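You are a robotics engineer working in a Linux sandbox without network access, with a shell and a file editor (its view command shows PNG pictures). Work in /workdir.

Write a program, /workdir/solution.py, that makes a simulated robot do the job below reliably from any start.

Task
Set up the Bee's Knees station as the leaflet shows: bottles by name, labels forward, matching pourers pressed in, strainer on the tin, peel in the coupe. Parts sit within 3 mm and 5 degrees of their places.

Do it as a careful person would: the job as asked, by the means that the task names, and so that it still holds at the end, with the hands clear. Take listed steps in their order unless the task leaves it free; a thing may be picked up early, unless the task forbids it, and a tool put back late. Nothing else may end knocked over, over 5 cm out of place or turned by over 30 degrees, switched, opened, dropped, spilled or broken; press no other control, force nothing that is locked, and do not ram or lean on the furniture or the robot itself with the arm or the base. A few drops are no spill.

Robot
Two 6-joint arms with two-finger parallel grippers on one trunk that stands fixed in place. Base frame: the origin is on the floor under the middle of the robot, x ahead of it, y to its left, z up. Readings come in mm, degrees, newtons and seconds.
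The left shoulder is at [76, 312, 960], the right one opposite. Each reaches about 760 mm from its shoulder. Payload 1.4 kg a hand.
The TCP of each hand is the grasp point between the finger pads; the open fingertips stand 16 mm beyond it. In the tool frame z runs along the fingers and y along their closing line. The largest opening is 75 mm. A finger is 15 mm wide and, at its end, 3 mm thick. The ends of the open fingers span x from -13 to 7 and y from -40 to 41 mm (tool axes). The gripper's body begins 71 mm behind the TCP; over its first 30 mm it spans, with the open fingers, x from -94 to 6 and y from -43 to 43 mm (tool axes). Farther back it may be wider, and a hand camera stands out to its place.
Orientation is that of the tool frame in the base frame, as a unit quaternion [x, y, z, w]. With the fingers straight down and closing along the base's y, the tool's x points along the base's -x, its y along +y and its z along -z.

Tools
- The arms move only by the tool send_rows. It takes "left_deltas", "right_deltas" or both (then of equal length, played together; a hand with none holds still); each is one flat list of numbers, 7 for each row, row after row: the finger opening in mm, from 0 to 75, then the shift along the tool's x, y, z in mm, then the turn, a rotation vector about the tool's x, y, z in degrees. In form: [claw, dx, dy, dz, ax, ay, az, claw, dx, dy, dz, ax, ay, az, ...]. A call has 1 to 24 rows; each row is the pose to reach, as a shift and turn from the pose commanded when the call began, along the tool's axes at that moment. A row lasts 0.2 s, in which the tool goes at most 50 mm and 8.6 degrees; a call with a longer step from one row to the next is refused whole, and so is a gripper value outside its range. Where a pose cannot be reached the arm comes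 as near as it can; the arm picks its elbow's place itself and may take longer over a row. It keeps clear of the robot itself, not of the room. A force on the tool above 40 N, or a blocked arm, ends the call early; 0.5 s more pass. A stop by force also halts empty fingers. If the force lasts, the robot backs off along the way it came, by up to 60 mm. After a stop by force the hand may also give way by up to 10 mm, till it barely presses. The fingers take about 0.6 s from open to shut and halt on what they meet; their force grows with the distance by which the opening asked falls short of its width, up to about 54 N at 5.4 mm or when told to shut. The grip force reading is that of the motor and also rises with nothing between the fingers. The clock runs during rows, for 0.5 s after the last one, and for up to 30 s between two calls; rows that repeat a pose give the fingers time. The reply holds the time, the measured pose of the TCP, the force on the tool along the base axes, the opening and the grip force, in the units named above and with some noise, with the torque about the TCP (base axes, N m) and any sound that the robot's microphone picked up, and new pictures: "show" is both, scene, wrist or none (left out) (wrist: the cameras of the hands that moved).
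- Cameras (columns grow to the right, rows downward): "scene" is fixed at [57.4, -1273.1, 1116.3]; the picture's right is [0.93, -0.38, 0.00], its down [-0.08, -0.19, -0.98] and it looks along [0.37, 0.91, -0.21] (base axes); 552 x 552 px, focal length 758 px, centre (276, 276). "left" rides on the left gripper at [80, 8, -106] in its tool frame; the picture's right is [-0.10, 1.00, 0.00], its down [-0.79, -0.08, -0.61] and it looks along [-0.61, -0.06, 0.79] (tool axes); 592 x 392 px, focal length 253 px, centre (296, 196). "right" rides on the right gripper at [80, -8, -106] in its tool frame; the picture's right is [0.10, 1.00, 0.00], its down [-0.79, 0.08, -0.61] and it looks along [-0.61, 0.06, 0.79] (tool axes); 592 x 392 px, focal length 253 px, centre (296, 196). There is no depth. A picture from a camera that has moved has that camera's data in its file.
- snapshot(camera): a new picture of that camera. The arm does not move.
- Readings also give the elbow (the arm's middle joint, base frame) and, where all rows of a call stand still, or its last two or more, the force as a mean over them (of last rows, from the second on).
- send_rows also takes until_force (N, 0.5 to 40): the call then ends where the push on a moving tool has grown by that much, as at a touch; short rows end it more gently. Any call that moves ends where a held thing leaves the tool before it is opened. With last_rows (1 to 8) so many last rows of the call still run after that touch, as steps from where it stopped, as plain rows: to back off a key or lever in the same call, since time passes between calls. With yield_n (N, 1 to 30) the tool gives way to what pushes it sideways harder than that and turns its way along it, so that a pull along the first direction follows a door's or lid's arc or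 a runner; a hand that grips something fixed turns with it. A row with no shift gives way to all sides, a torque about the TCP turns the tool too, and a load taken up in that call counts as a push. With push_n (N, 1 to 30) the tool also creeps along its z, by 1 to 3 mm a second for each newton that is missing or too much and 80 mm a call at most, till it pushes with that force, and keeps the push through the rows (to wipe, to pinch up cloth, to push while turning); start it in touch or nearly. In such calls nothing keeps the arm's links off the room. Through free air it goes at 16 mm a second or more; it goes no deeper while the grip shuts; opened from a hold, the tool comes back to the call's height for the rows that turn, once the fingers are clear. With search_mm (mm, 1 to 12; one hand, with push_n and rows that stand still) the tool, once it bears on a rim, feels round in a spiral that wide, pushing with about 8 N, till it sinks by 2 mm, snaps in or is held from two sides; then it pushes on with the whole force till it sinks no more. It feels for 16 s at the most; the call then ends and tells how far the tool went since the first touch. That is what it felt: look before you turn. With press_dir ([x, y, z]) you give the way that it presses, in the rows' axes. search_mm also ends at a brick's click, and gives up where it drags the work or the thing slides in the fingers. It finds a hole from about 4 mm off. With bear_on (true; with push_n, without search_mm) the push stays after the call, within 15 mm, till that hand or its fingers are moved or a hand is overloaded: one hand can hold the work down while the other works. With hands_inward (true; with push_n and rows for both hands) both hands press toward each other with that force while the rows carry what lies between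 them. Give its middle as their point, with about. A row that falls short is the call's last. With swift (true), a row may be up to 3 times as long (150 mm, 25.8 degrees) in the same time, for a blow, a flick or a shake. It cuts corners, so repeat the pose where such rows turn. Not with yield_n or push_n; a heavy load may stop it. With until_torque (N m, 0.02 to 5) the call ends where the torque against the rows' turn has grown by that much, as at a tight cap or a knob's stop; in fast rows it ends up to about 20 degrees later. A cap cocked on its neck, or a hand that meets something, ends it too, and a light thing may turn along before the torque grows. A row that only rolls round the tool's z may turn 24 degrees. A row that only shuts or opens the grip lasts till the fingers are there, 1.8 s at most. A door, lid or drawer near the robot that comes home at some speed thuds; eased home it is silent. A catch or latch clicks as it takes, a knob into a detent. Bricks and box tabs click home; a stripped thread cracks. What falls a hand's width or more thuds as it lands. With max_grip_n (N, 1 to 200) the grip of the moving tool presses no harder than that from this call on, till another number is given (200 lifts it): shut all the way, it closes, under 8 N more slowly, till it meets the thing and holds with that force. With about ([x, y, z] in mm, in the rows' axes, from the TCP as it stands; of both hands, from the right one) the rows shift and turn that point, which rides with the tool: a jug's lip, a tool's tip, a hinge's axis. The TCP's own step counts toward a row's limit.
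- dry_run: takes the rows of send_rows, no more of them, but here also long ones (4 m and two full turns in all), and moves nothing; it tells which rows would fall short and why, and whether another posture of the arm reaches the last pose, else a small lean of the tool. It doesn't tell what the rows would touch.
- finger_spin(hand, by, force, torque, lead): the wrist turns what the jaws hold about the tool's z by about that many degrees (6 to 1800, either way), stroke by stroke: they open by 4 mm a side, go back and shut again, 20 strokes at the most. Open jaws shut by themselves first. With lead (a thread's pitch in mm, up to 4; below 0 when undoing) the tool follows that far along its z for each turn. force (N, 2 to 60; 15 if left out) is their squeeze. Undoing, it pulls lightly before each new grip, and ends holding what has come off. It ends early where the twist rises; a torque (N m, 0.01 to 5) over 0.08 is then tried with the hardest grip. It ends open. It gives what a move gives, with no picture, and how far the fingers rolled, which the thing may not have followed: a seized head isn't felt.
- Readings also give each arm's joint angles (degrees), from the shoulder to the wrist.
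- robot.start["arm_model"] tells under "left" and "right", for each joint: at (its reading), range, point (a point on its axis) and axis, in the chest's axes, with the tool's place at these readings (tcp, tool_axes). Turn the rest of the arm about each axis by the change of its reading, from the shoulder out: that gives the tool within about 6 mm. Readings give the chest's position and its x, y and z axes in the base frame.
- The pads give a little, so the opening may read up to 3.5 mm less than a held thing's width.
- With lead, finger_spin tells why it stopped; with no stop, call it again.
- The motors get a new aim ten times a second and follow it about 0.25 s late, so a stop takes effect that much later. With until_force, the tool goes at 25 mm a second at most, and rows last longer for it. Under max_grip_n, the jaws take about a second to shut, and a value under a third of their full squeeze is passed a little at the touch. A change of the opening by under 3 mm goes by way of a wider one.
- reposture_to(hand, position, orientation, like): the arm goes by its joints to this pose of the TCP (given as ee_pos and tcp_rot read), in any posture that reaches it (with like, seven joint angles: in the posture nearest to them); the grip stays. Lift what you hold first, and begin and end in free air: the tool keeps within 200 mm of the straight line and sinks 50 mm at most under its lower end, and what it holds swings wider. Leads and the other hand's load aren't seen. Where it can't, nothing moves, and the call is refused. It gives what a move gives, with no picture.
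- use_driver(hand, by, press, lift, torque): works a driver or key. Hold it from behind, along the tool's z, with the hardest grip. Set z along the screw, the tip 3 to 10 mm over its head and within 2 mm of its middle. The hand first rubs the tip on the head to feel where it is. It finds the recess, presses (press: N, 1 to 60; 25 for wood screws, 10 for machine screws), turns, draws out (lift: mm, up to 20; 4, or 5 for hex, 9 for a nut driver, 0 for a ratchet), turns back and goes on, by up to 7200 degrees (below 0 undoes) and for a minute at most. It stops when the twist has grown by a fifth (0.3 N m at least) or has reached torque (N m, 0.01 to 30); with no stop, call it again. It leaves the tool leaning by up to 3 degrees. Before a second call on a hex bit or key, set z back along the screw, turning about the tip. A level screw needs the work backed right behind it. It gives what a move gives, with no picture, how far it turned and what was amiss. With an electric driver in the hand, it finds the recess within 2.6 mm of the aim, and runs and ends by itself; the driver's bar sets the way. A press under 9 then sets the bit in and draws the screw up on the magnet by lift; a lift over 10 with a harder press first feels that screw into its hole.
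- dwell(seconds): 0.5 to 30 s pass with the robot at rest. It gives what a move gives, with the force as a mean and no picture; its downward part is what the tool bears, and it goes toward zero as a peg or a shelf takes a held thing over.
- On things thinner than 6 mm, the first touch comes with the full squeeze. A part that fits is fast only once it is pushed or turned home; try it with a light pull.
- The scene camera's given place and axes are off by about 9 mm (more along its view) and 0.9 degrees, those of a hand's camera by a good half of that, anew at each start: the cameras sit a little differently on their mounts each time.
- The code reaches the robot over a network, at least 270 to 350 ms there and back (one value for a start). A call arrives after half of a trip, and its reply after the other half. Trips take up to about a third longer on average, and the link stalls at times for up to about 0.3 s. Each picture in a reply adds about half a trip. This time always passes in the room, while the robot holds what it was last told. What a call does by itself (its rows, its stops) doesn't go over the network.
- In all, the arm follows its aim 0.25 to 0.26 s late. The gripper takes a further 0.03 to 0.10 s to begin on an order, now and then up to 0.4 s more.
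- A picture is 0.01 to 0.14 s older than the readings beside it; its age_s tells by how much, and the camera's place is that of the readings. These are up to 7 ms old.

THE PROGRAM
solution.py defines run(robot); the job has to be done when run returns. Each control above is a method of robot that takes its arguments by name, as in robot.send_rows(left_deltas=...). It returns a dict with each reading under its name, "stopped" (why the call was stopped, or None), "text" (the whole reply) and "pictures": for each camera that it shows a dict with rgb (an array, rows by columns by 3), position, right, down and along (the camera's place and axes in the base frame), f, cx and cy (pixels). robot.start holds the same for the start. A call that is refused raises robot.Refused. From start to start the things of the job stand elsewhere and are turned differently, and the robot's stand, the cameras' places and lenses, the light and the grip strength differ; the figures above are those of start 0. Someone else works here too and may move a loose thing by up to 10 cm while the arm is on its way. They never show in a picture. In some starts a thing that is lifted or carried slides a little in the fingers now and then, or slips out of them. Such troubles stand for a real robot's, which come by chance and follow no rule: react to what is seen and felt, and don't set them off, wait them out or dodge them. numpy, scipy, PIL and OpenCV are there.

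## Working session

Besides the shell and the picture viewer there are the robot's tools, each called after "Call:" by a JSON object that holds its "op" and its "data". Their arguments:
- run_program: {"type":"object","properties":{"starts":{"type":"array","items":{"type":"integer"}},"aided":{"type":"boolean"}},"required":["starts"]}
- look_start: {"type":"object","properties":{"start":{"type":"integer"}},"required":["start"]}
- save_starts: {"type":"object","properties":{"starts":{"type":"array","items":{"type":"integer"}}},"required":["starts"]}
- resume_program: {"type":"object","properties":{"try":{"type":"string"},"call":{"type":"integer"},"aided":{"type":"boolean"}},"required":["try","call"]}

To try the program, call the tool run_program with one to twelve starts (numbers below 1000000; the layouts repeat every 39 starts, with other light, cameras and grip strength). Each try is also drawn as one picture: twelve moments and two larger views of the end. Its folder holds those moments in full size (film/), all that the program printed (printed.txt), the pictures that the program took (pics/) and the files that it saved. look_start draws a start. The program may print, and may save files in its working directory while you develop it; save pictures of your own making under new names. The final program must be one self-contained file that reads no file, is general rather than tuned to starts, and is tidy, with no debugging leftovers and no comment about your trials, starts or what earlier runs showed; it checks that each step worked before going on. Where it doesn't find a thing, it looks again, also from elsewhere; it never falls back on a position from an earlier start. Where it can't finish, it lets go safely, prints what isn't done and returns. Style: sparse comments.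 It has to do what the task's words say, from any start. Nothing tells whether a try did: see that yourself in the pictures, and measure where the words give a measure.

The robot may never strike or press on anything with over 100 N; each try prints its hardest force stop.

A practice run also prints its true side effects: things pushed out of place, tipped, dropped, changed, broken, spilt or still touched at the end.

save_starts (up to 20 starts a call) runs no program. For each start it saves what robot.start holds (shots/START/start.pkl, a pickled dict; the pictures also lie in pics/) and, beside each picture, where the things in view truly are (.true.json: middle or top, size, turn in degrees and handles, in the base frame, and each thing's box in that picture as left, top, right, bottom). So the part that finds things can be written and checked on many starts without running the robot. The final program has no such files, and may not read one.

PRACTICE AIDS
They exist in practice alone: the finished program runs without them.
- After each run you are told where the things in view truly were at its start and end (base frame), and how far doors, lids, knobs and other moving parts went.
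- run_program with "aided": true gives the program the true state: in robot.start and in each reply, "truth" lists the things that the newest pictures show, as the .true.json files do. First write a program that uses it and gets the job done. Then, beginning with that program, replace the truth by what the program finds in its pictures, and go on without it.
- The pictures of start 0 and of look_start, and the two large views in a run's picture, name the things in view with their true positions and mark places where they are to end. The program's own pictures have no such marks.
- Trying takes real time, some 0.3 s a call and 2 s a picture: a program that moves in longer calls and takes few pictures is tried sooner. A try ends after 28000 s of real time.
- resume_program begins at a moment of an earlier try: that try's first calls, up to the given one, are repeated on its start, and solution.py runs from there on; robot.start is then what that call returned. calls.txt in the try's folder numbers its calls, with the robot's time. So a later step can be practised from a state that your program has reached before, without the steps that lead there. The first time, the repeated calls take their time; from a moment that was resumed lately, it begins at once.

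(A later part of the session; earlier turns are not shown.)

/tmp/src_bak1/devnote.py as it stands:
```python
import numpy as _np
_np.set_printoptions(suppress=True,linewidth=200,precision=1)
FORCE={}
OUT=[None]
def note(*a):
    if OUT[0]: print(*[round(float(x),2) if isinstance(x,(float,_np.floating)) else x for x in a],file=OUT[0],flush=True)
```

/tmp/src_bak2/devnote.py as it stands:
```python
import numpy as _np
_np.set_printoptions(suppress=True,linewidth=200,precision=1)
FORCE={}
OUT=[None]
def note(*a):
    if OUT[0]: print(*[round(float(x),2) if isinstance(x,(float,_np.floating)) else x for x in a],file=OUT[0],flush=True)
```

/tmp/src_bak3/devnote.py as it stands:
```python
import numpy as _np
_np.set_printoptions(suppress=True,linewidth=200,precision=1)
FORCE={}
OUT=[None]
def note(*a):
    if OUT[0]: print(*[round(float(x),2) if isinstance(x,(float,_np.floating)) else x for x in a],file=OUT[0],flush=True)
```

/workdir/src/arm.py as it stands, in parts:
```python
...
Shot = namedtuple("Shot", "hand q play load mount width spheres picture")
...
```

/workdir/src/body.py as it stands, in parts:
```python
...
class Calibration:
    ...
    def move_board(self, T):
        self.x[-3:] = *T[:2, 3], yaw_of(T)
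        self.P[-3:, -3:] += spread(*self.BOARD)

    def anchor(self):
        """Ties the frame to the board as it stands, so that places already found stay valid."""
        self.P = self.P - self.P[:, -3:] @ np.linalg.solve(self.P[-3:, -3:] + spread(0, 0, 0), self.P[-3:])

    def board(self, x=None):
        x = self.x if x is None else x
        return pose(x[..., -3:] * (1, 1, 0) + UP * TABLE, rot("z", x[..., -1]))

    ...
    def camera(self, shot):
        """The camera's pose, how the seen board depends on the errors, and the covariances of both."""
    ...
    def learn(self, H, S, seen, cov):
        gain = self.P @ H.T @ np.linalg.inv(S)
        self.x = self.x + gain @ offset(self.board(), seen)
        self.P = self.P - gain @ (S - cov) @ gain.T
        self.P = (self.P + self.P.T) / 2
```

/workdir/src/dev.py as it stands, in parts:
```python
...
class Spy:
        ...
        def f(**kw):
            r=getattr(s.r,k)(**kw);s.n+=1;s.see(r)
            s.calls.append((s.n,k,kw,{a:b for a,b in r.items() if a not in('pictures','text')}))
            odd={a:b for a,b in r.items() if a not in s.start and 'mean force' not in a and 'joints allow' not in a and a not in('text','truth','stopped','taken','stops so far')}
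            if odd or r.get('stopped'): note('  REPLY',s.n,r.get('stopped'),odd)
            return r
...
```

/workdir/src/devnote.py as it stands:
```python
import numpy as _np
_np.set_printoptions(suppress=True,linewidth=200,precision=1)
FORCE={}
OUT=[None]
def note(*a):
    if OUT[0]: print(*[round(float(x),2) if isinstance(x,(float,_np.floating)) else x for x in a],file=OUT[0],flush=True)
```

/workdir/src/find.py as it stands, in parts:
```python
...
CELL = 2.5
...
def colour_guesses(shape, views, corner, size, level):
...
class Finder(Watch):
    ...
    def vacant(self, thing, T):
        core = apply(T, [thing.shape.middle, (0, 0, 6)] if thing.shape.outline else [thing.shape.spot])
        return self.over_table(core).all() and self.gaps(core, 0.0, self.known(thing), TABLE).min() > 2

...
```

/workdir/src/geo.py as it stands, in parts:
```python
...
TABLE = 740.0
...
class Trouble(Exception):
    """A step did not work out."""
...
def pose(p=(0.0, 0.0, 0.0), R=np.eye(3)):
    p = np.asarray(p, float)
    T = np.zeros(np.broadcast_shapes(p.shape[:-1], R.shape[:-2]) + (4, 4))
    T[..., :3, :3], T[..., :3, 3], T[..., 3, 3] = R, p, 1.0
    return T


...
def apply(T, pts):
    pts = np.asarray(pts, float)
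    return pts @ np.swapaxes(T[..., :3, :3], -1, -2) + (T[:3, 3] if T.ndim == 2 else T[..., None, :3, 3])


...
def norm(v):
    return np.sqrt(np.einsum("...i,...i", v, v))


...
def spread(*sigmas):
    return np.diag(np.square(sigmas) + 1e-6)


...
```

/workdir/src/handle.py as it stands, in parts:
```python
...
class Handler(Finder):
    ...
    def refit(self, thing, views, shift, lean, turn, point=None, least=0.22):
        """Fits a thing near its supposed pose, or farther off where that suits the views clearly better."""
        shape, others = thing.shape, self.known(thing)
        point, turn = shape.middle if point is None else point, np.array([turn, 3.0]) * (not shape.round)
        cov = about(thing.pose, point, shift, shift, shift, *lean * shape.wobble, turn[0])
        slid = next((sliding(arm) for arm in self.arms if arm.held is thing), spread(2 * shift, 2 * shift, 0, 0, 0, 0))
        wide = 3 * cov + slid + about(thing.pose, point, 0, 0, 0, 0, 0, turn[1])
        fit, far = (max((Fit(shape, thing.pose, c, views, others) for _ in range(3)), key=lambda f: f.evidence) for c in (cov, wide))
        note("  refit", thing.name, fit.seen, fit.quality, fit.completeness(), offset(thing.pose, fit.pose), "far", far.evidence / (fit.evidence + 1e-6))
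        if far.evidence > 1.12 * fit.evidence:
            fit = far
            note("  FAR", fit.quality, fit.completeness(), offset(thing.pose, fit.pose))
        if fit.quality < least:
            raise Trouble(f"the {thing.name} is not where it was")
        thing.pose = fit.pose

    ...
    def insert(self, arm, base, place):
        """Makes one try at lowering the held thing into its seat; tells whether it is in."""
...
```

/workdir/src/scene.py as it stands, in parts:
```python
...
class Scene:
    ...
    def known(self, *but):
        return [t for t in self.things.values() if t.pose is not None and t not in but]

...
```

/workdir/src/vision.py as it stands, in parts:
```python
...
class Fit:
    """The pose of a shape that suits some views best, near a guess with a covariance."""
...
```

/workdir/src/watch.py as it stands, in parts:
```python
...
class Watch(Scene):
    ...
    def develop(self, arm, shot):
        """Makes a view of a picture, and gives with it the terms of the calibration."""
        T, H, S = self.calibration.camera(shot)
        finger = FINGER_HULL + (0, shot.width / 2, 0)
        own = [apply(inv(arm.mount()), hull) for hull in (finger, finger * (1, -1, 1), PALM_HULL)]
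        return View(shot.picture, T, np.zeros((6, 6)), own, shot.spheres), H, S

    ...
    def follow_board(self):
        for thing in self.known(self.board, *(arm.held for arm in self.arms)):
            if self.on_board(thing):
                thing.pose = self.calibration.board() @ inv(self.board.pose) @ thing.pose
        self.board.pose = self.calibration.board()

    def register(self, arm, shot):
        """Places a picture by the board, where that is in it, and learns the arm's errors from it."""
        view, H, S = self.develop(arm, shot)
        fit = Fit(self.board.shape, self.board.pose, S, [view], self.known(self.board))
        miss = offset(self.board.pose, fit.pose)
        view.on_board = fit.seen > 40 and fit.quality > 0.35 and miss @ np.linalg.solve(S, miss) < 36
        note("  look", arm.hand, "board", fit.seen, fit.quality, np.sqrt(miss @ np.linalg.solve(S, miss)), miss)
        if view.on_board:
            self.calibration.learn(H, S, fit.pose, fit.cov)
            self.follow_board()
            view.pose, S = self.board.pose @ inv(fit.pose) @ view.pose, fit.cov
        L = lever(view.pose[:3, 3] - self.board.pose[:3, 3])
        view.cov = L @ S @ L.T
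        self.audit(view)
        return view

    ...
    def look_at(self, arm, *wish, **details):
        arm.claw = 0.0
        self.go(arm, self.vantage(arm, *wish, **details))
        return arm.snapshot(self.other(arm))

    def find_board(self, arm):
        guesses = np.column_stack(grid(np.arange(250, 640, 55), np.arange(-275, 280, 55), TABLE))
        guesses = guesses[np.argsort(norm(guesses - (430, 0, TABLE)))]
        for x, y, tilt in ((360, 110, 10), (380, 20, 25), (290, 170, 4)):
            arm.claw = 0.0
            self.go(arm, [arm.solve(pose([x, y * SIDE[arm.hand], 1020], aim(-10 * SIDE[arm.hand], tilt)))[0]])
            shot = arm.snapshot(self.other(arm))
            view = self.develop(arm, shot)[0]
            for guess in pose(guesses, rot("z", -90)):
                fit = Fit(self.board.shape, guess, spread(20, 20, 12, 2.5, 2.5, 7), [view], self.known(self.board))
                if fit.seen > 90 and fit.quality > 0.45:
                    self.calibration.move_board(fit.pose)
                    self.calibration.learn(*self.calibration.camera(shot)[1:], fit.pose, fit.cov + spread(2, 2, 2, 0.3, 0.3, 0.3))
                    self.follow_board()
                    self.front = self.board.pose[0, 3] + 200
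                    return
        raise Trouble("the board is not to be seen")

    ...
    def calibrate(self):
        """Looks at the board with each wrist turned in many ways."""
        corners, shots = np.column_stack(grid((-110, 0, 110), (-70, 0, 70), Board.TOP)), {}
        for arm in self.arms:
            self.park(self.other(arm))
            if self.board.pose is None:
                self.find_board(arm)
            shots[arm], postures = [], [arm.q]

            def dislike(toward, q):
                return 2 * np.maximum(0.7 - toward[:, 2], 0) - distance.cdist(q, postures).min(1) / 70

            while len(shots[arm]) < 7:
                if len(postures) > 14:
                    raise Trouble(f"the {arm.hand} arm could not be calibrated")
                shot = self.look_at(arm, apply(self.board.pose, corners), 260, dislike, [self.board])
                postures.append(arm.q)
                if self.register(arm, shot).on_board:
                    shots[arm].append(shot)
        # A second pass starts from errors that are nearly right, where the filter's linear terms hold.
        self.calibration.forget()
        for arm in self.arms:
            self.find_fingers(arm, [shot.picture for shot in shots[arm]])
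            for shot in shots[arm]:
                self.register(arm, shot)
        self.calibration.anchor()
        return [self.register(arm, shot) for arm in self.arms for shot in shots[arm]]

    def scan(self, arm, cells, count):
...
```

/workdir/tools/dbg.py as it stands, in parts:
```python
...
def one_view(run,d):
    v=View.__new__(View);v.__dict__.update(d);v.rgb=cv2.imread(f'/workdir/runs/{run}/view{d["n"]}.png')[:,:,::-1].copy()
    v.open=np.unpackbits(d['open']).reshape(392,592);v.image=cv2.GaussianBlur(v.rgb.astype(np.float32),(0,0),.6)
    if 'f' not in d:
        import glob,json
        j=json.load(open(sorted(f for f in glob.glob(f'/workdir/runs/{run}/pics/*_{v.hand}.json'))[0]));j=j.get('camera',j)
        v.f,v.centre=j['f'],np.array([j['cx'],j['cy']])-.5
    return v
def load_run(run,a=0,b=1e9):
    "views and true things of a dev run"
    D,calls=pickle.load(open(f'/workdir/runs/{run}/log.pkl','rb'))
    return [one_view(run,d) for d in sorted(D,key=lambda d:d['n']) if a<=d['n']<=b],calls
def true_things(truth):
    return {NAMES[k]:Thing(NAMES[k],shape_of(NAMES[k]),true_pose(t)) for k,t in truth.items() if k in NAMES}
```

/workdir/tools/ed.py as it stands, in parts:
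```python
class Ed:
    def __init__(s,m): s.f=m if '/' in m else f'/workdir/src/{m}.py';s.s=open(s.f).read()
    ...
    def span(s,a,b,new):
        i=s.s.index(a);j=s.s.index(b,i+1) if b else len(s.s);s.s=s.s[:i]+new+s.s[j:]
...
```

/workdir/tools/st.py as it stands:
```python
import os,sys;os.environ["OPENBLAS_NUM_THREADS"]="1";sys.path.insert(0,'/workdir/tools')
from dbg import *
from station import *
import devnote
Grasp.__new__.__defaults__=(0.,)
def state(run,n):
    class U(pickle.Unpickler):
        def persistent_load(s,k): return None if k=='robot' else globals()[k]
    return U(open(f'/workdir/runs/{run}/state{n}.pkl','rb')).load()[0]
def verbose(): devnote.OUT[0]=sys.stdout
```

```bash
cd /workdir; for r in 032_start15 032_start1 032_start2 032_start3 032_start25 031_start4; do echo $r; grep -h "search peel\|search dish" runs/$r/notes.txt | cut -c1-120 | head -9; done; grep -n "class Peel" -A48 src/shapes.py; grep -n "class Shape" -A62 src/shapes.py
```

```text
032_start15
  search dish [ 455.4 -422.7  739.8] 0.0 0.06 q 0.88 0.87 100.79 160.0 4
  search peel [ 696.3 -331.9  740.1] 51.82 0.8 q 0.38 0.25 12.43 49.5 4
  search peel [ 549.6 -310.6  737.8] -14.86 2.03 q 0.17 0.09 19.6 156.5 4
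  search peel [ 515.5 -284.3  766.3] 127.05 1.32 q 0.1 0.01 19.42 286.5 4
  search peel [ 519.9 -328.8  782.4] 88.19 2.41 q 0.16 0.1 34.53 286.0 4
  search peel [ 545.7 -315.1  768.5] 4.42 1.57 q 0.07 0.06 16.88 284.5 4
  search peel [ 538.7 -333.1  792.5] 77.7 0.21 q 0.1 0.09 24.27 287.0 4
  search peel [ 538.4 -282.9  759.9] 87.35 1.32 q 0.11 0.01 18.85 274.5 4
  search peel [ 515.6 -284.3  766.3] 126.93 1.28 q 0.1 0.01 19.39 286.5 4
032_start1
  search dish [ 522.2 -553.2  739.9] 0.0 0.09 q 0.85 0.83 96.49 160.0 4
  search peel [ 481.7 -109.7  754.2] 94.34 0.2 q 0.16 0.0 14.98 132.0 4
  search peel [ 476.5 -387.8  736.1] 125.64 0.93 q 0.14 0.06 16.5 128.5 4
  search peel [ 513.9 -382.4  746.4] 129.31 0.07 q 0.09 0.04 12.88 217.5 4
  search peel [535.9 330.2 765.3] 143.76 3.43 q 0.1 0.06 22.87 273.0 4
  search peel [ 620.9 -457.   742.4] 147.85 0.57 q 0.31 0.12 13.05 53.0 3
  search peel [ 623.1 -454.   749.2] 18.6 0.13 q 0.16 0.0 4.88 58.0 2
  search peel [ 477.5 -113.8  758.1] 90.01 0.5 q 0.21 0.06 28.74 207.0 4
  search peel [ 519.  -379.   751.1] 9.46 0.53 q 0.11 0.08 25.7 282.0 4
032_start2
  search dish [ 504.2 -437.7  739.5] 0.0 0.04 q 0.88 0.86 102.62 160.0 4
  search peel [ 502.6 -438.1  742.6] 92.1 0.82 q 0.41 0.38 84.9 282.5 4
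032_start3
  search dish [ 322.5 -447.3  739.8] 0.0 0.2 q 0.84 0.83 94.45 155.0 4
  search peel [ 363.9 -305.3  740.5] 165.37 0.98 q 0.15 0.05 24.3 189.5 4
  search peel [ 320.8 -447.9  744. ] 119.33 0.1 q 0.39 0.35 86.14 304.0 4
032_start25
  search dish [ 405.  -421.9  739.8] 0.0 0.03 q 0.89 0.88 103.09 160.0 4
  search peel [ 403.  -421.9  743.2] 94.02 0.53 q 0.45 0.44 94.41 277.0 4
031_start4
422:class Peel(Shape):
423-    """A strip wound about x. Its roll about that axis is kept as the winding's phase."""
424-    bounds = ((-16, -8, 0), (16, 8, 16))
425-    period, colour, spot = 180, (49, 0.6), (0, 0, 13)
426-    squeeze, push = 4, 1.0
427-    approach, lift, hover, depth = 80.0, 70.0, 58.0, 0.0
428-    steep, slack, wobble, size_error = 0.9, 3.3, np.array([8, 2]), 0.04
429-    WIND, phase = (7.35, 12.8, 4.8, 1.7, -272.0), 3.0
430-    ZEST = np.array([-0.35, -0.25, 0.6])
431-
432-    def settle(self, T):
433-        roll = np.arctan2(T[2, 1], T[2, 2]) / RAD
434-        self.phase -= roll
435-        return self.turn(T, rot("x", -roll))
436-
437-    def edges(self, eye):
438-        (r, reach, widest, taper, sweep), phase = self.WIND, self.phase
439-        u = np.linspace(-0.97, 0.97, 44)
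440-        a, half = (sweep * u + phase) * RAD, widest - taper * u[:, None] ** 2
441-        radial, x = np.c_[0 * a, np.sin(a), np.cos(a)], np.tile((1.0, 0, 0), (len(u), 1))
442-        P, along = reach * u[:, None] * x + r * radial + 8 * UP, unit(reach / (sweep * RAD) * x + r * np.cross(radial, x))
443-        ray = unit(eye - P)
444-        face = (radial * ray).sum(1)
445-        rows = []
446-        for side in (x, -x):
447-            through = P + half * side - (2 * r * face / (1.001 - ray[:, 0] ** 2))[:, None] * ray
448-            turn = np.arctan2(through[:, 1], through[:, 2] - 8) / RAD - phase - sweep * through[:, 0] / reach
449-            hidden = (face < 0) & (np.abs(wrap(turn) * reach / sweep) < widest) & (np.abs(through[:, 0]) < self.half[0])
450-            rows.append(crease((P + half * side, along, side), eye, np.outer(face > 0, self.ZEST))[~hidden])
451-        for i in np.flatnonzero(face[1:] * face[:-1] < 0):
452-            share = face[i] / (face[i] - face[i + 1])
453-            at, out = (v[i] + share * (v[i + 1] - v[i]) for v in (P, radial))
454-            rows.append(edge_rows(at + 0.5 * out + np.outer((-2.5, 0, 2.5), x[0]), np.tile(out, (3, 1)), self.ZEST, 1.5))
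455-        return np.vstack(rows)
456-
457-    def gap(self, p):
458-        return box_gap(np.stack([p[..., 0], np.hypot(p[..., 1], p[..., 2] - 8)], -1), (0, 7.7), (15.5, 0.3))
459-
460-    def grasps(self):
461-        heading, tilt = grid((0.0, 180.0), (-15, 0, 10, 20, 30, 40))
462-        return grasp_table((pinches(heading, tilt, 2.5), 24, 15, np.abs(tilt - 5) / 60),
463-                           (pinches(heading + 90, tilt, 3.0), 40, 30, 1.5 + np.abs(tilt - 5) / 60))
128:class Shape:
129-    """A rigid part whose origin is the middle of its foot. It gives edges(eye), gap(points) and grasps()."""
130-    bounds = ((0, 0, 0), (0, 0, 0))
131-    round, period = False, 360
132-    outline, size_error = None, 0.006
133-    mass, squeeze, push = 0.0, 25, 3.0
134-    approach, lift, hover, depth = 60.0, 32.0, 22.0, 14.0
135-    steep, slack, wobble = 0.5, 5.5, np.ones(2)
136-
137-    def __init__(self):
138-        low, high = np.array(self.bounds, float)
139-        self.middle, self.half = (low + high) / 2, (high - low) / 2
140-        self.skin_points = None
141-
142-    def skin(self):
143-        """Points all over the surface."""
144-        if self.skin_points is None:
145-            p = np.stack(grid(*[np.arange(a, b + 0.1, 1.5) for a, b in zip(*self.bounds)]), 1)
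146-            p = p[np.abs(self.gap(p)) < 1.0]
147-            p = p[np.argsort(-norm(p - self.middle))]
148-            self.skin_points = p[np.unique(np.floor(p / 13), axis=0, return_index=True)[1]]
149-        return self.skin_points
150-
151-    def turn(self, T, R):
152-        """Turns a pose about the shape's middle."""
153-        return T @ pose(self.middle, R) @ pose(-self.middle)
154-
155-    def settle(self, T):
156-        """A nearly upright pose is taken to be upright."""
157-        return T if lean_of(T) > 4 else self.turn(T, T[:3, :3].T @ rot("z", yaw_of(T)))
158-
159-
160-class ShutFingers(Shape):
161-    size_error = 0.0
162-    OUTLINE = np.array([(8.9, 1.05, 15), (8.9, 3.7, 0), (8.9, 6.2, -14), (8.9, 11.05, -26), (8.9, 16.25, -38)])
163-
164-    def edges(self, eye):
165-        return np.vstack([crease(strokes(self.OUTLINE * (1, s, 1), (-s, 0, 0), 4, False), eye, weight=0.3) for s in (1, -1)])
166-
167-
168-class Board(Shape):
169-    bounds = ((-150, -100, 0), (150, 100, 24))
170-    TOP, FLOOR, BACK, FRONT, PLATES = 24.0, 10.0, 56.0, -50.0, 12.0
171-    COLUMNS, RADII = (-95.0, 0.0, 95.0), (30.1, 21.3, 35.3)
172-    INKS = ((0.6, -0.6, 0.0), (-0.3, -0.4, 0.5), (-0.6, 0.0, 0.4))
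173-    outline, size_error = oblong(0, 0, 150, 100, TOP, 12), 0.0
174-
175-    def __init__(self):
176-        super().__init__()
177-        self.curves = [(self.outline, LIGHTER, 1.0, (-2, 0)), (self.outline, -LIGHTER, 1.0, (0.15, 2)),
178-                       (oblong(0, 0, 150, 100, 0, 12), LIGHTER, 0.7, (0.15, 2))]
179-        for z, contrast, weight in ((self.TOP, -LIGHTER, 1.0), (self.FLOOR, LIGHTER, 0.4)):
180-            walls = [oblong(x, self.BACK, 27.5, 27.5, z, 9, True) for x in self.COLUMNS]
181-            walls += [ring(r, z, 24, (x, self.FRONT), inward=True) for x, r in zip(self.COLUMNS, self.RADII)]
182-            self.curves.append(([np.vstack(w) for w in zip(*walls)], contrast, weight, (0.3, 2)))
183-        self.curves += [(oblong(x, self.PLATES, 34.2, 8.9, self.TOP, 10), ink, 0.6, (-2, 2))
184-                        for x, ink in zip(self.COLUMNS, self.INKS)]
185-
186-    def edges(self, eye):
187-        return np.vstack([crease(curve, eye, *rest) for curve, *rest in self.curves])
188-
189-    def gap(self, p):
190-        i = np.clip(np.round(p[..., 0] / 95) + 1, 0, 2).astype(int)grep: runs/031_start4/notes.txt: No such file or directory
```

```bash
cd /workdir; sed -n 60,90p tools/dbg.py; cat tools/ed.py; ls runs | tr '\n' ' '; df -h /workdir | tail -1
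```

```text
    D,calls=pickle.load(open(f'/workdir/runs/{run}/log.pkl','rb'))
    return [one_view(run,d) for d in sorted(D,key=lambda d:d['n']) if a<=d['n']<=b],calls
def true_things(truth):
    return {NAMES[k]:Thing(NAMES[k],shape_of(NAMES[k]),true_pose(t)) for k,t in truth.items() if k in NAMES}
class Ed:
    def __init__(s,m): s.f=m if '/' in m else f'/workdir/src/{m}.py';s.s=open(s.f).read()
    def __enter__(s): return s
    def __call__(s,a,b):
        assert s.s.count(a)==1,(s.s.count(a),a)
        s.s=s.s.replace(a,b)
    def span(s,a,b,new):
        i=s.s.index(a);j=s.s.index(b,i+1) if b else len(s.s);s.s=s.s[:i]+new+s.s[j:]
    def __exit__(s,t,*a):
        if t is None: open(s.f,'w').write(s.s)
002_start1 004_start26 005_start0 005_start25 005_start4 005_start8 006_start36 006_start5 007_start0 008_start10 008_start5 009_start10 010_start12 010_start15 010_start18 010_start19 010_start21 010_start22 010_start30 010_start31 010_start5 010_start9 011_start9 012_start0 013_start0 014_start0 015_start10 015_start16 015_start19 015_start21 015_start26 015_start9 016_start19 016_start9 017_start0 017_start18 018_start0 019_start0 020_start0 020_start5 021_start0 022_start0 023_start0 024_start0 025_start0 026_start0 027_start0 028_start0 029_start10 029_start14 029_start15 029_start19 029_start21 029_start22 029_start26 029_start30 029_start31 029_start5 030_start31 031_start10 031_start14 031_start15 031_start19 031_start21 031_start22 031_start25 031_start26 031_start30 031_start31 032_start1 032_start14 032_start15 032_start2 032_start25 032_start26 032_start3 032_start30 032_start31 032_start6 /dev/vda        252G  7.4G   74G  10% /
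```

```bash
cd /workdir; cp -r src /tmp/src_bak4; cat > /tmp/e1.py <<'EOF'
import sys;sys.path.insert(0,'/workdir/tools')
from ed import Ed
with Ed('vision') as e:
    e.s+='''

def best_fit(*terms):
    """The search is random, so a fit is tried more than once."""
    return max((Fit(*terms) for _ in range(3)), key=lambda fit: fit.evidence)
'''
with Ed('handle') as e:
    e("fit, far = (max((Fit(shape, thing.pose, c, views, others) for _ in range(3)), key=lambda f: f.evidence) for c in (cov, wide))",
      "fit, far = (best_fit(shape, thing.pose, c, views, others) for c in (cov, wide))")
with Ed('watch') as e:
    e("        fit = Fit(self.board.shape, self.board.pose, S, [view], self.known(self.board))\n        miss","        fit = best_fit(self.board.shape, self.board.pose, S, [view], self.known(self.board))\n        miss")
    e('''    def register(self, arm, shot):''','''    def clearness(self, arm, shot):
        view, _, S = self.develop(arm, shot)
        return best_fit(self.board.shape, self.board.pose, S, [view], self.known(self.board)).quality

    def register(self, arm, shot):''')
    e.span('''            shots[arm], postures = [], [arm.q]''','''        # A second pass''','''            shots[arm], taken, postures, blank = [], [], [arm.q], (self.calibration.x, self.calibration.P)

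            def dislike(toward, q):
                return 2 * np.maximum(0.7 - toward[:, 2], 0) - distance.cdist(q, postures).min(1) / 70

            while len(shots[arm]) < 7:
                if len(taken) > 15:
                    raise Trouble(f"the {arm.hand} arm could not be calibrated")
                shot = self.look_at(arm, apply(self.board.pose, corners), 260, dislike, [self.board])
                postures.append(arm.q)
                # Learning anew, from the clearest picture on, keeps a wrong early fit from taking hold.
                self.calibration.x, self.calibration.P = blank
                self.follow_board()
                taken = sorted(taken + [(-self.clearness(arm, shot), len(taken), shot)])
                shots[arm] = [shot for *_, shot in taken if self.register(arm, shot).on_board]
''')
    e('''                if fit.seen > 90 and fit.quality > 0.45:
                    self.calibration.move_board(fit.pose)
                    self.calibration.learn(*self.calibration.camera(shot)[1:], fit.pose, fit.cov + spread(2, 2, 2, 0.3, 0.3, 0.3))''','''                if fit.seen > 90 and fit.quality > 0.45:
                    self.calibration.move_board(fit.pose)
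                    self.calibration.learn(*self.calibration.camera(shot)[1:], fit.pose, fit.cov + spread(5, 5, 5, 1, 1, 1))''')
    e('''        self.calibration.anchor()
''','''        self.calibration.anchor()
        self.board.doubt = 0.0
''')
EOF
python /tmp/e1.py
cat > tools/calt.py <<'EOF'
# replays the calibration offline with logged shots
from st import *
import glob,watch
def shots_of(run):
    D,calls=pickle.load(open(f'/workdir/runs/{run}/log.pkl','rb'));out={'left':[],'right':[]}
    for d in sorted(D,key=lambda d:d['n'])[:22]:
        v=one_view(run,d);out[d['hand']].append(Shot(*d['shot'],d['spheres'],dict(rgb=v.rgb,f=v.f,cx=v.centre[0]+.5,cy=v.centre[1]+.5)))
    return out
for run in sys.argv[1:]:
    n=min(int(f.split('state')[1][:-4]) for f in glob.glob(f'/workdir/runs/{run}/state*.pkl'));S=shots_of(run);res=[]
    for rep in range(3):
        st=state(run,n);ref=st.calibration.x.copy();c=st.calibration;c.__init__()
        for t in st.things.values(): t.pose=None
        q={h:list(s) for h,s in S.items()}
        st.park=lambda a:None;st.go=lambda *a:None
        st.look_at=lambda arm,*a,**k:q[arm.hand].pop(0)
        for a in st.arms: a.snapshot=lambda o,a=a:S[a.hand][rep]
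        t0=time.time()
        try: V=st.calibrate();res.append((sum(v.on_board for v in V),len(S['right'])-len(q['right']),(c.x-ref)[-3:].round(1).tolist(),round(time.time()-t0)))
        except Exception as e: res.append(repr(e))
    print(run,res,flush=True)
EOF
python tools/calt.py 032_start14 032_start1 032_start15 032_start2
```

```text
032_start14 [(np.int64(14), 7, [-1.2, -3.1, -0.6], 7), (np.int64(14), 7, [-1.1, -2.9, -0.6], 9), (np.int64(14), 7, [-1.1, -3.0, -0.6], 7)]
032_start1 [(np.int64(14), 7, [-0.2, -0.3, -0.0], 7), (np.int64(14), 7, [-0.1, -0.4, -0.0], 7), (np.int64(14), 7, [-0.1, -0.1, -0.0], 7)]
032_start15 [(np.int64(14), 7, [0.0, 0.4, 0.0], 7), (np.int64(14), 7, [-0.0, 0.2, 0.0], 7), (np.int64(14), 7, [-0.0, 0.1, -0.0], 6)]
032_start2 [(np.int64(14), 7, [0.1, 1.1, 0.1], 5), (np.int64(14), 7, [0.0, 1.2, 0.2], 5), (np.int64(14), 7, [0.1, 1.2, 0.1], 6)]
```

```bash
cd /workdir; cat > /tmp/pk.py <<'EOF'
import sys;sys.path.insert(0,'/workdir/tools')
from st import *
import glob,find
for run in sorted(glob.glob('runs/032_*')):
    run=run.split('/')[1]
    if run.endswith('t14'): continue
    n=min(int(f.split('state')[1][:-4]) for f in glob.glob(f'/workdir/runs/{run}/state*.pkl'))
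    st=state(run,n);V,calls=load_run(run,0,n);V=V[14:28];tr=true_things(load_run(run,n-10,n+30)[0][-1].truth)
    out=[]
    for name in ('peel','green pourer','yellow pourer','orange pourer'):
        th=st.things[name];keep=th.pose;th.pose=None;frame=st.things['leaflet'].pose;c=apply(frame,(0,-170,0));reach=(320,600)
        area=c[:2]-reach,np.int32(np.multiply(reach,2/CELL));row=[]
        h=th.shape.half.copy()
        for b in (h[1]/3,h[1]/4.5,h[1]/6):
            th.shape.half=h*1;th.shape.half[1]=3*b
            G=colour_guesses(th.shape,V,*area,TABLE);th.shape.half=h
            G=[T for T in G if st.vacant(th,T)]
            d=[norm(T[:3,3]-tr[name].pose[:3,3]) for T in G]
            row.append(next(((i,round(x)) for i,x in enumerate(d) if x<30),None))
        out.append(row);th.pose=keep
    print(run,out,flush=True)
EOF
python /tmp/pk.py
```

```text
032_start1 [[(4, 16), (4, 16), (2, 16)], [(0, 19), (0, 20), (0, 20)], [(0, 13), (0, 13), (0, 16)], [(0, 15), (0, 15), (0, 17)]]
032_start15 [[(1, 5), (0, 5), (0, 5)], [(0, 5), (0, 5), (0, 5)], [(0, 6), (0, 6), (0, 6)], [(0, 25), (0, 25), (0, 25)]]
032_start2 [[(0, 7), (0, 7), (0, 7)], [(0, 13), (0, 13), (0, 13)], [(0, 13), (0, 16), (0, 17)], [(0, 8), (0, 8), (0, 6)]]
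032_start25 [[(0, 13), (0, 13), (0, 16)], [(0, 15), (0, 17), (0, 17)], [(0, 12), (0, 11), (0, 5)], [(0, 15), (0, 17), (0, 20)]]
032_start26 [[(1, 4), (1, 4), (0, 4)], [(0, 6), (0, 8), (0, 13)], [(0, 6), (0, 6), (0, 6)], [(0, 28), (0, 28), (0, 29)]]
032_start3 [[(2, 5), (0, 5), (0, 5)], [(0, 7), (0, 7), (0, 11)], [(0, 6), (0, 6), (0, 7)], [(0, 7), (0, 7), (0, 7)]]
032_start30 [[(0, 2), (0, 2), (0, 2)], [(0, 6), (0, 11), (0, 11)], [(0, 11), (0, 11), (0, 11)], [None, None, None]]
032_start31 [[(1, 9), (0, 10), (0, 7)], [(0, 12), (0, 11), (0, 13)], [(0, 12), (0, 14), (0, 17)], [(0, 8), (0, 8), (0, 8)]]
032_start6 [[(0, 1), (0, 1), (0, 1)], [(0, 6), (0, 6), (0, 3)], [(0, 5), (0, 10), (0, 14)], [(0, 3), (0, 5), (0, 5)]]
```

```bash
cd /workdir; grep -n "class Pourer" -A75 src/shapes.py; grep -h "  search" runs/032_*/notes.txt | awk '{q=0; for(i=1;i<=NF;i++) if($i=="q") q=$(i+1); if(q>0.31) print $2, $(NF-1)}' | sort -k1,1 -k2,2n | awk '{if(c[$1]++<2) print}' | tr '\n' ';'
```

```text
269:class Pourer(Shape):
270-    bounds = ((-18, -15, 0), (15, 15, 83))
271-    approach, lift, hover, depth = 80.0, 34.0, 26.0, 18.0
272-    size_error = 0.012
273-    PLUG = 18.0
274-    PROFILE = [(8.0, 0), (8.8, 17.9), (15.0, 18), (15.0, 30.7), (12.5, 34.1)]
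275-    SPOUT = np.array([(0, 34, 5.1), (0, 55, 4.2), (-4.2, 67, 3.45), (-13.9, 81.3, 2.6)])
276-    turned = Turned([(0, 0)] + PROFILE + [(0, 34)])
277-
278-    def __init__(self, hue, saturation):
279-        super().__init__()
280-        self.colour, self.spot = (hue, saturation), (0, 0, 26)
281-
282-    def spout(self, z):
283-        x, height, r = self.SPOUT.T
284-        return np.stack([np.interp(z, height, x), 0 * z, z], -1), np.interp(z, height, r)
285-
286-    def edges(self, eye):
287-        z = np.arange(38, 81, 2.5)
288-        P, r = self.spout(z)
289-        along = unit(self.spout(z + 1)[0] - self.spout(z - 1)[0])
290-        across = np.tile(norm(np.cross(along, unit(eye - P))) > 0.3, 2)
291-        low, high, top = self.PROFILE[2:]
292-        x, height, radius = self.SPOUT[-1]
293-        mouth = [part @ rot("y", np.arcsin(along[-1, 0]) / RAD).T for part in ring(radius, 0, 12)]
294-        mouth[0] += (x, 0, height)
295-        rows = np.vstack([tube((P, along, np.cross(along, eye - P)), eye, r)[across],
296-                          crease(mouth, eye, facing=(-2 if along[-1] @ unit(eye - P[-1]) > 0.3 else 0, 2)),
297-                          contour(self.PROFILE, [3, 6, 9, 12, 15], eye, LIGHTER, 0.6),
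298-                          contour(self.PROFILE, np.arange(20, 29, 2), eye, weight=1.5),
299-                          crease(ring(*low, 28), eye, facing=(-2 if eye[2] < 10 else 0.05, 2)),
300-                          crease(ring(*high, 28), eye, facing=(-0.75, 0)),
301-                          crease(ring(*high, 28), eye, weight=0.4, facing=(0, 2)),
302-                          crease(ring(*top, 20), eye, weight=0.6, facing=(-2, -0.75)),
303-                          crease(ring(*self.PROFILE[0], 12), eye, weight=0.6, facing=(0.2, 2) if eye[2] > 0 else (-2, 0))])
304-        return past_disc(past_disc(rows, eye, low[0] - 0.3, low[1] + 0.5), eye, high[0] - 0.3, high[1] - 0.5)
305-
306-    def gap(self, p):
307-        centre, r = self.spout(np.clip(p[..., 2], 34, 81))
308-        return np.minimum(self.turned(p), norm(p - centre) - r)
309-
310-    def grasps(self):
311-        heading, tilt = grid(AROUND, np.r_[-140:-49:10, -20, 0, 15, 30:141:10])
312-        on_spout = (np.abs(np.sin(heading * RAD)) > 0.8) & (np.abs(tilt - 15) < 50)
313-        lowest = self.PLUG + np.interp(np.abs(tilt), (50, 90), (4, 1.5))
314-        collar, cost, tip = pinches(heading, tilt, lowest, pad=(1, 0, 9)), np.abs(tilt - 35) / 90, (1, 0, 12)
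315-        return grasp_table((collar, 50, 29, cost + on_spout), (collar, 38, 29, cost + 2 * on_spout + 1),
316-                           (pinches(heading, tilt, lowest, pad=tip), 38, 29, cost + 2 * on_spout + 5),
317-                           (pinches(*grid(AROUND, np.r_[-140:-89:10, 130, 140]), 0.5, pad=tip), 38, 17, 9),
318-                           (pinches(*grid(AROUND, (-60, -50, -40, 80, 90, 100)), 40, pad=tip), 22, 9, 12))
319-
320-
321-class Tin(Shape):
322-    bounds = ((-38, -38, 0), (38, 38, 120))
323-    round = True
324-    mass = 0.12
325-    PROFILE = [(27.6, 0), (37.7, 120)]
326-    RIM = (37.4, 119.7, 0.7)
327-    outline = ring(*RIM[:2])
328-    gap = Turned([(0, 0)] + PROFILE + [(36, 120), (27, 2), (0, 2)])
329-
330-    def edges(self, eye):
331-        return np.vstack([contour(self.PROFILE, np.arange(5, 116, 6), eye), tube(self.outline, eye, self.RIM[2], 0.7),
332-                          crease(ring(*self.PROFILE[0]), eye, facing=(0.15, 2))])
333-
334-    def grasps(self):
335-        heading, tilt, side = grid(AROUND, (0, 15, 30, 45, 55), (1, -1))
336-        rim = pinches(heading, tilt, 105, 0, 36 * side, -4.3 * side, (-5, 0, 3)), 26, 4, np.abs(tilt - 15) / 60
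337-        return grasp_table(rim, (pinches(*grid(AROUND, (58, 65, 72)), 58), 75, 69, 1.5))
338-
339-
340-class Jigger(Shape):
341-    bounds = ((-24, -24, 0), (24, 24, 93))
342-    round = True
343-    mass, squeeze = 0.06, 12
344-    PROFILE = [(20.0, 0), (9.5, 35), (8.3, 42), (23.3, 92)]
coupe 357.5;coupe 418.0;dish 120.0;dish 155.0;gin 327.4;gin 329.2;green 272.8;green 315.4;holder 210.0;holder 226.0;jigger 177.4;jigger 185.4;orange 314.4;orange 333.4;peel 49.5;peel 234.5;strainer 355.0;strainer 358.0;tin 369.9;tin 373.2;yellow 284.2;yellow 315.6;
```

```bash
cd /workdir; cat src/scene.py
```

```text
from arm import *
# ---------------------------------------------------------------- planning

Move = namedtuple("Move", "thing arm grasp place cost")
FAR = 40.0
TURNS = pose(R=rot("z", np.arange(0, 360, 10)))


def backed(T, distance):
    """A grasp drawn back, half upward and half along the fingers."""
    return pose(distance * unit(UP - T[..., :3, 2])) @ T


def shortest_way(nodes, tips, free):
    """Leads from the first node to the second. Edges are tried as needed; those near a blocked one grow dearer."""
    along = tips - tips[:, None]
    length = norm(along) + 2 * distance.cdist(nodes[:, 3:], nodes[:, 3:])
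    cost, good = length + 60, np.zeros(length.shape, bool)
    for _ in range(90):
        before = csgraph.dijkstra(np.where(good, length + 30, cost), indices=1, return_predecessors=True)[1]
        if before[0] < 0:
            break
        way = [0]
        while way[-1] != 1:
            i, j = way[-1], before[way[-1]]
            share = np.linspace(0, 1, int(length[i, j] / 14) + 3)
            blocked = [] if good[i, j] else share[~free(nodes[i] + np.outer(share, nodes[j] - nodes[i]))]
            if len(blocked):
                spot = tips[i] + np.median(blocked) * along[i, j] - tips[:, None]
                foot = ((spot * along).sum(2) / (norm(along) ** 2 + 1)).clip(0, 1)[..., None] * along
                cost += 200 * np.exp(-(norm(spot - foot) / 45) ** 2)
                cost[i, j] = cost[j, i] = np.inf
                break
            good[i, j] = good[j, i] = True
            way.append(j)
        else:
            return way
    return None


class Scene:
    """The things on the table as far as they are known, and where the arms can go among them."""
    TRUNK, MAST = ((0, 0, 400), (160, 420, 460)), 45.0
    SPAN, WALL = 640.0, 110.0

    def __init__(self, arms, things):
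        self.arms, self.things = arms, {thing.name: thing for thing in things}
        self.floor, self.front, self.outline = TABLE + Bottle.HEIGHT, 520.0, np.zeros((0, 2))
        self.hazards = {}

    def other(self, arm):
        return next(a for a in self.arms if a is not arm)

    def known(self, *but):
        return [t for t in self.things.values() if t.pose is not None and t not in but]

    def keep_off(self, thing):
        """Keeps the arms above all places that a thing may have got to."""
        half = thing.shape.half
        self.hazards[thing] = thing.middle()[:2], 100 + half[:2].max(), TABLE + 2 * half[2] + 6

    def over_table(self, points):
        p = apply(inv(self.things["leaflet"].pose), points)
        return (np.abs(p[..., 0]) < self.SPAN - 110) & (p[..., 1] > -460)

    def gaps(self, points, radii, things, floor):
        gap = points[..., 2] - floor
        leaflet, flat = self.things["leaflet"].pose, points.reshape(-1, 3)
        if leaflet is None:
            gap = np.minimum(gap, self.front - points[..., 0])
        else:
            p = apply(inv(leaflet), points)
            gap = np.minimum(gap, np.minimum(self.WALL - p[..., 1], np.maximum(self.SPAN - np.abs(p[..., 0]), p[..., 2] - 180)))
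        low, high = flat.min(0), flat.max(0)
        for thing in things:
            if box_gap(thing.middle(), (low + high) / 2, (high - low) / 2) < norm(thing.shape.half) + FAR + np.max(radii):
                gap = np.minimum(gap, thing.gap(points, FAR + radii))
        return np.minimum(gap - radii, FAR)

    def clearance(self, arm, q, tool, width, things, carrying=False):
        """The centres and radii of the arm's spheres and of its load's, and the room around each."""
        points, radii = arm_spheres(arm.hand, q, tool, width)
        upper_arm = list(zip(np.moveaxis(points, -2, 0), radii))[-6:]
        points, radii = points[..., :-6, :], radii[:-6]
        outer = np.arange(len(radii)) < len(GRIPPER) + 5
        if carrying:
            skin = apply(tool @ arm.hold, arm.held.shape.skin())
            n = skin.shape[-2]
            points, radii, outer = np.concatenate([points, skin], -2), np.r_[radii, [2.0] * n], np.r_[outer, [True] * n]
        trunk = np.minimum(box_gap(points, *self.TRUNK), norm(points[..., :2]) - self.MAST)
        for centre, radius in upper_arm:
            trunk = np.minimum(trunk, norm(points - centre[..., None, :]) - radius)
        gap = np.minimum(self.gaps(points, radii, things, self.floor), np.where(outer, trunk - radii, FAR))
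        for centre, radius, top in self.hazards.values():
            gap = np.minimum(gap, points[..., 2] - radii - top + 2 * np.maximum(norm(points[..., :2] - centre) - radius, 0))
        return points, radii, gap

    def room_to_move(self, arm, q, width):
        points, radii, gap = self.clearance(arm, q, arm.tool(q), width, self.known(arm.held), arm.held is not None)
        other = self.other(arm).spheres()[FINGERS:]
        apart = distance.cdist(points.reshape(-1, 3), other[:, :3]) - other[:, 3]
        return points, np.minimum(gap, apart.min(1).reshape(gap.shape) - radii - 15)

    def route(self, arm, goal):
        """Nodes of a free way to the joint angles goal."""
        ends, width = np.array([arm.q, goal]), arm.width if arm.held else arm.claw
        end_points, end_gaps = self.room_to_move(arm, ends, width)
        low, high = np.minimum(LOW + 1, ends.min(0) - 0.1), np.maximum(HIGH - 1, ends.max(0) + 0.1)
        a, b = to_chart(ends)

        def free(u, margin):
            q = from_chart(u)
            points, gap = self.room_to_move(arm, q, width)
            needed = (end_gaps[:, None] - 2 + margin / 120 * norm(points - end_points[:, None])).min(0)
            return (gap >= np.minimum(needed, margin)).all(1) & ((q > low) & (q < high)).all(1)

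        for margin, n in ((24, 0), (24, 30), (20, 80), (14, 80), (9, 120)):
            wrist, m = 0 if arm.held else 15, 6 * n + 1
            T = links(arm.hand, from_chart(a + np.outer(RNG.uniform(-0.7, 1.7, m).clip(0, 1), b - a)))[-1]
            aside = RNG.normal((-40, 0, 130, 0, 0, 0), (70, 60, 70, wrist, wrist, 20), (m, 6)) * RNG.uniform(0.2, 1.4, (m, 1))
            q, room = ik(arm.hand, nudge(T, aside))
            extra = to_chart(np.vstack([q[room > 1], goal]))
            nodes = np.vstack([a, b, extra[free(extra, margin)][:n]])
            way = shortest_way(nodes, links(arm.hand, from_chart(nodes))[-1][:, :3, 3], lambda u: free(u, margin))
            if way:
                note("  route", arm.hand, margin, len(way))
                return nodes[way]
        raise Trouble(f"the {arm.hand} arm has no free way")

    def vantage(self, arm, points, reach, dislike, ignore=(), worth=None):
        """Joint angles, best first, from which the hand's camera sees the points from about that far."""
        worth = np.full(len(points), 2.5 / len(points)) if worth is None else worth
        n, centre = 5000, worth @ points / worth.sum()
        heading = bearing(centre - shoulder(arm.hand)) + RNG.uniform(-110, 110, n)
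        R = aim(heading, RNG.uniform(-30, 70, n), RNG.normal(0, 22, n))
        far = RNG.uniform(0, 1.0, n)
        ray = unit(np.c_[RNG.uniform(-0.65, 0.65, n), RNG.uniform(-0.55, -0.1, n), np.ones(n)])
        T = pose(centre, R) @ pose(-apply(arm.mount(), ray * reach * np.exp(far)[:, None]))
        q, room = arm.solve(T, 1)
        q, cameras, far = q[room > 3], T[room > 3] @ arm.mount(), far[room > 3]
        x, y, z = np.moveaxis(apply(inv(cameras), points), -1, 0)
        framed = (np.abs(x) < 1.1 * z) & (y > -0.74 * z) & (y < np.minimum(np.abs(x) - 0.15 * z, 0.4 * z))
        cost = far + dislike(unit(cameras[:, :3, 3] - centre), q) + np.abs(q - arm.q).max(1) / 600 - framed @ worth
        order = np.argsort(cost)[:700]
        if len(order):
            order = order[self.room_to_move(arm, q[order], 0.0)[1].min(1) > 25][:60]
        if not len(order):
            raise Trouble(f"the {arm.hand} camera has no place to look from")
        things, spheres = self.known(*ignore), self.other(arm).spheres()
        for i in order:
            cost[i] += (framed[i] & ~in_sight(points, cameras[i, :3, 3], spheres, things)) @ worth
        return q[order[np.argsort(cost[order])]]

    def ease(self, arm, thing, grasps):
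        """The costs of grasps, given in the base frame, for taking or leaving a thing; infinite where they do not fit."""
        (T, opening, width, _), things = grasps, self.known(thing)
        lowest = apply(T, GRIPPER[FINGERS::3, :3])[..., 2].min(1)
        cost = np.where((T[:, 2, 2] < 0.1) & (lowest > TABLE + 10) & (ik(arm.hand, T)[1] > -6), 0.0, np.inf)
        # The fingers may come down to what is under them, but must keep off what is beside them.
        stages = [(raised(T, 3.5), gape) for gape in (opening, width, (opening + width) / 2)]
        stages += [(backed(T, share * thing.shape.approach), opening) for share in (1, 0.4, 0.17)]
        for poses, gape in stages + [(raised(T, thing.shape.lift), width)]:
            alive = np.flatnonzero(cost < np.inf)
            if len(alive):
                q, room = arm.solve(poses[alive], 1)
                fingers, rest = (g.min(1) for g in np.split(self.clearance(arm, q, poses[alive], gape[alive], things)[2], [FINGERS], 1))
                gap = np.minimum(fingers + 4.5, rest + 1.5).clip(0)
                dear = 1.5 * np.exp(-gap / 7) + (3.5 - fingers).clip(0) + 1.2 * np.exp(-room.clip(0) / 3.5)
                cost[alive] += np.where((room > 3) & (fingers > 0) & (rest > 6.5), dear, np.inf)
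        return cost

    def grasp_costs(self, thing, grasps, places):
        """The cost of each arm's each grasp for the thing at each of some places."""
        every = select(grasps, np.tile(np.arange(len(grasps.cost)), len(places)))
        every = every._replace(pose=(places[:, None] @ grasps.pose).reshape(-1, 4, 4))
        key = np.round(every.pose.reshape(-1, 16) @ np.sin(np.arange(1.0, 17) ** 2) + every.opening, 6)
        _, first, again = np.unique(key, return_index=True, return_inverse=True)
        costs = np.hstack([[self.ease(arm, thing, select(every, some)) for arm in self.arms]
                           for some in np.array_split(first, len(first) // 5000 + 1)])
        return np.hstack([row[again].reshape(len(places), -1) for row in costs])

    def free_spots(self, thing, radius):
        """Places on the table, among the things that stand on it, where a thing can be set down."""
        feet = np.vstack([apply(t.pose, t.shape.skin())[:, :2] for t in self.known()] + [self.outline])
        self.outline = cv2.convexHull(feet.astype(np.float32))[:, 0]
        low, high = self.outline.min(0), self.outline.max(0)
        spots = np.column_stack(grid(np.arange(low[0], high[0], 20), np.arange(low[1], high[1], 20), TABLE + 5))
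        inside = np.array([cv2.pointPolygonTest(self.outline, (float(x), float(y)), True) for x, y, _ in spots])
        room = np.min([t.gap(spots, 0) for t in self.known(thing)], 0) - radius
        room = np.minimum(np.minimum(room, inside + 28 - radius), 60) - norm(spots[:, :2] - (400, 0)) / 40
        kept = []
        for i in np.argsort(-room)[:(room > 10).sum()]:
            if all(norm(spots[i] - other) > 70 for other in kept):
                kept.append(spots[i])
        return [pose(spot - 5 * UP) for spot in kept[:30]]

    def fitting(self, thing, places, base=None):
        skin = apply(places, thing.shape.skin())
        return places[np.min([t.gap(skin, FAR).min(1) for t in self.known(thing, base)], 0) > 12]

    def stops(self, thing, seats=()):
        """Groups of poses, with a cost, at which a thing can wait for another grasp."""
        shape, holder, groups = thing.shape, self.things["holder"], []
        seats = [(T, None, 6.0 * isinstance(shape, Pourer)) for T in self.free_spots(thing, shape.half[1])] + list(seats)
        if isinstance(shape, Pourer):
            seats += [(holder.pose @ pose([0, y, Holder.SEAT]), holder, 0.0) for y in Holder.HOLES]
            if lean_of(thing.pose) > 20:
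                level = rotvec(unit(np.cross(UP, thing.pose[:3, 2])) * (90 - lean_of(thing.pose))) @ thing.pose[:3, :3]
                lying = pose(shape.half[1] * UP, level) @ pose(-shape.half[2] * UP)
                groups = [(T @ TURNS[::2] @ lying, 0.0) for T in self.free_spots(thing, shape.half[2])[:6]]
        groups += [(self.fitting(thing, T @ TURNS, base), cost) for T, base, cost in seats]
        return [(places, cost) for places, cost in groups if len(places)]

    def next_move(self, thing, goals):
        """The first of at most four moves that bring a thing to a goal; its cost is infinite if there are none."""
        grasps = thing.shape.grasps()
        start = self.grasp_costs(thing, grasps, thing.pose[None]).reshape(2, -1)
        useful = (grasps.cost < 3.5) | (start.min(0) < np.inf)
        grasps = select(grasps, useful)
        own = np.tile(grasps.cost, (2, 1))
        for arm, grasp in thing.shunned:
            own[self.arms.index(arm)] += 1.5 * np.exp(-(norm(offset(grasp.pose, grasps.pose)) / 35) ** 2)
        own = own.ravel()
        start = start[:, useful].ravel() + own
        places, table = goals, self.grasp_costs(thing, grasps, goals)
        stops = self.stops(thing) if start.min() < np.inf and (start + table).min() > 5 else []
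        if stops:
            between, end = np.vstack([p for p, _ in stops]), table
            there = np.vstack([self.grasp_costs(thing, grasps, p) + cost / 2 for p, cost in stops])
            a, b, via = thing.pose[:3, 3], goals[0, :3, 3], between[:, :3, 3]
            toll = 4 + (norm(via - a) + norm(via - b) - norm(a - b) + 0.3 * norm(via - b)) / 400
            for _ in range(3):
                table = np.vstack([end, there + ((there + own + table.min(0)).min(1) + toll)[:, None]])
            places = np.vstack([goals, between])
        total = start + table
        place, choice = np.unravel_index(total.argmin(), total.shape)
        note(" plan", thing.name, "cost", total[place, choice], start[choice], table[place, choice])
        side, index = divmod(choice, len(grasps.cost))
        return Move(thing, self.arms[side], select(grasps, index), places[place], total[place, choice])
```

```bash
cd /workdir; n=$(grep -n "is held up" runs/032_start15/notes.txt | head -1 | cut -d: -f1); sed -n "$((n-22)),$((n+6))p" runs/032_start15/notes.txt | cut -c1-190
```

```text
647  look right board 0.0 0.0 0.0 [0. 0. 0. 0. 0. 0.]
  refit orange pourer 291.0 0.45 0.43 [-0.8 -0.4  3.2  3.4  2.   0.4] far 1.0
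  spout [(104, 0), (104, 0), (78, 52), (76, 88), (75, 119), (74, 162), (76, -175), (78, -135), (80, -116), (83, -72), (84, -57), (86, -43)]
 in place? orange pourer [-119.9  223.4  185.5  -90.7    1.5  -31.4]
 plan orange pourer cost 15.55 8.69 6.86
MOVE orange pourer right [-10.4  -6.   28. ] 90.0 to [ 530.4 -103.9  901.4] -51.31
  route right 24 4
652  look right board 0.0 0.0 0.0 [0. 0. 0. 0. 0. 0.]
  refit orange pourer 86.2 0.38 0.36 [ 1.6  0.5 -1.9 -0.  -0.  -0.2] far 1.09
   step [ 627.1 -319.3  802.6] miss [ 1.5  3.4 -2.5  0.1  0.1  0.3] lag [ 0.2  0.3 -0.3  0.1 -0.  -0.1] push 0.0 [2.2, -1.7, 0.0]
   step [ 632.9 -317.4  785.7] miss [ 1.5 -1.6 -1.2 -0.2 -0.1 -0.2] lag [ 0.2  0.5 -0.6 -0.  -0.1 -0.1] push 0.0 [-7.6, 1.3, 2.3]
656  look right board 0.0 0.0 0.0 [0. 0. 0. 0. 0. 0.]
  refit orange pourer 99.6 0.42 0.38 [ 0.7  0.2  0.5 -0.   0.1 -0.2] far 1.01
   step [ 637.4 -315.9  774.9] miss [ 1.  -0.5 -0.6 -0.2 -0.2 -0.3] lag [ 0.2  0.6 -0.5 -0.3 -0.3 -0.2] push 0.0 [-2.9, -0.1, 0.9]
   step [ 639.6 -315.2  768.3] miss [-0.7 -0.3 -0.5 -0.1  0.1  0. ] lag [ 0.2  0.6 -0.4 -0.3 -0.3 -0.1] push 0.0 [5.8, -1.4, -1.9]
   step [ 641.2 -314.7  763.6] miss [-1.7  0.6 -5.1  0.1  0.7  0. ] lag [ 0.2  0.9 -0.5 -0.1 -0.3 -0.1] push 0.0 [2.9, -0.7, 0.0]
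   step [ 641.2 -314.7  763.6] miss [-1.6  0.6 -3.8  0.1  0.4 -0. ] lag [ 0.2  1.1 -0.5 -0.1 -0.4 -0.2] push 0.0 [-3.6, -0.3, 3.2]
   step [ 641.2 -314.7  763.6] miss [-2.5  0.8 -4.4  0.1  0.5  0. ] lag [ 0.2  1.2 -0.3 -0.1 -0.4 -0.2] push 0.0 [0.7, 0.2, 1.0]
   step [ 641.2 -314.7  763.6] miss [-2.4  0.7 -4.1  0.1  0.5  0. ] lag [ 0.3  1.3 -0.1 -0.1 -0.4 -0.2] push 0.0 [-1.4, -0.4, 2.6]
   step [ 641.2 -314.7  763.6] miss [-2.6  0.2 -3.5 -0.1  0.6  0.1] lag [ 0.3  1.4 -0.   0.  -0.4 -0.1] push 0.0 [-9.7, 0.5, 5.1]
   step [ 641.2 -314.7  763.6] miss [-2.7  0.1 -3.8 -0.1  0.7 -0. ] lag [ 0.3  1.4  0.1  0.2 -0.6 -0. ] push 0.0 [-1.9, 0.7, 3.9]
   step [ 641.2 -314.7  763.6] miss [-2.8  0.3 -3.6 -0.   0.8  0. ] lag [ 0.3  1.4  0.2  0.4 -0.6  0. ] push 0.0 [-3.1, -2.1, 4.9]
TROUBLE the right hand is held up
   step [ 644.1 -315.   767.1] miss [-0.2 -0.3 -1.4 -0.1  0.1  0. ] lag [-0.  0. -0.  0.  0.  0.] push 0.0 [1.4, -0.4, -1.6]
   step [ 617.8 -323.2  842.3] miss [ 0.2 -1.8  2.2  0.1 -0.2  0. ] lag [-0.1 -0.1 -0.   0.   0.1  0.1] push 0.0 [2.2, -0.1, -1.2]
  route right 24 3
672  look right board 0.0 0.0 0.0 [0. 0. 0. 0. 0. 0.]
  doubt orange pourer 0.03 1.66
  route right 24 2
```

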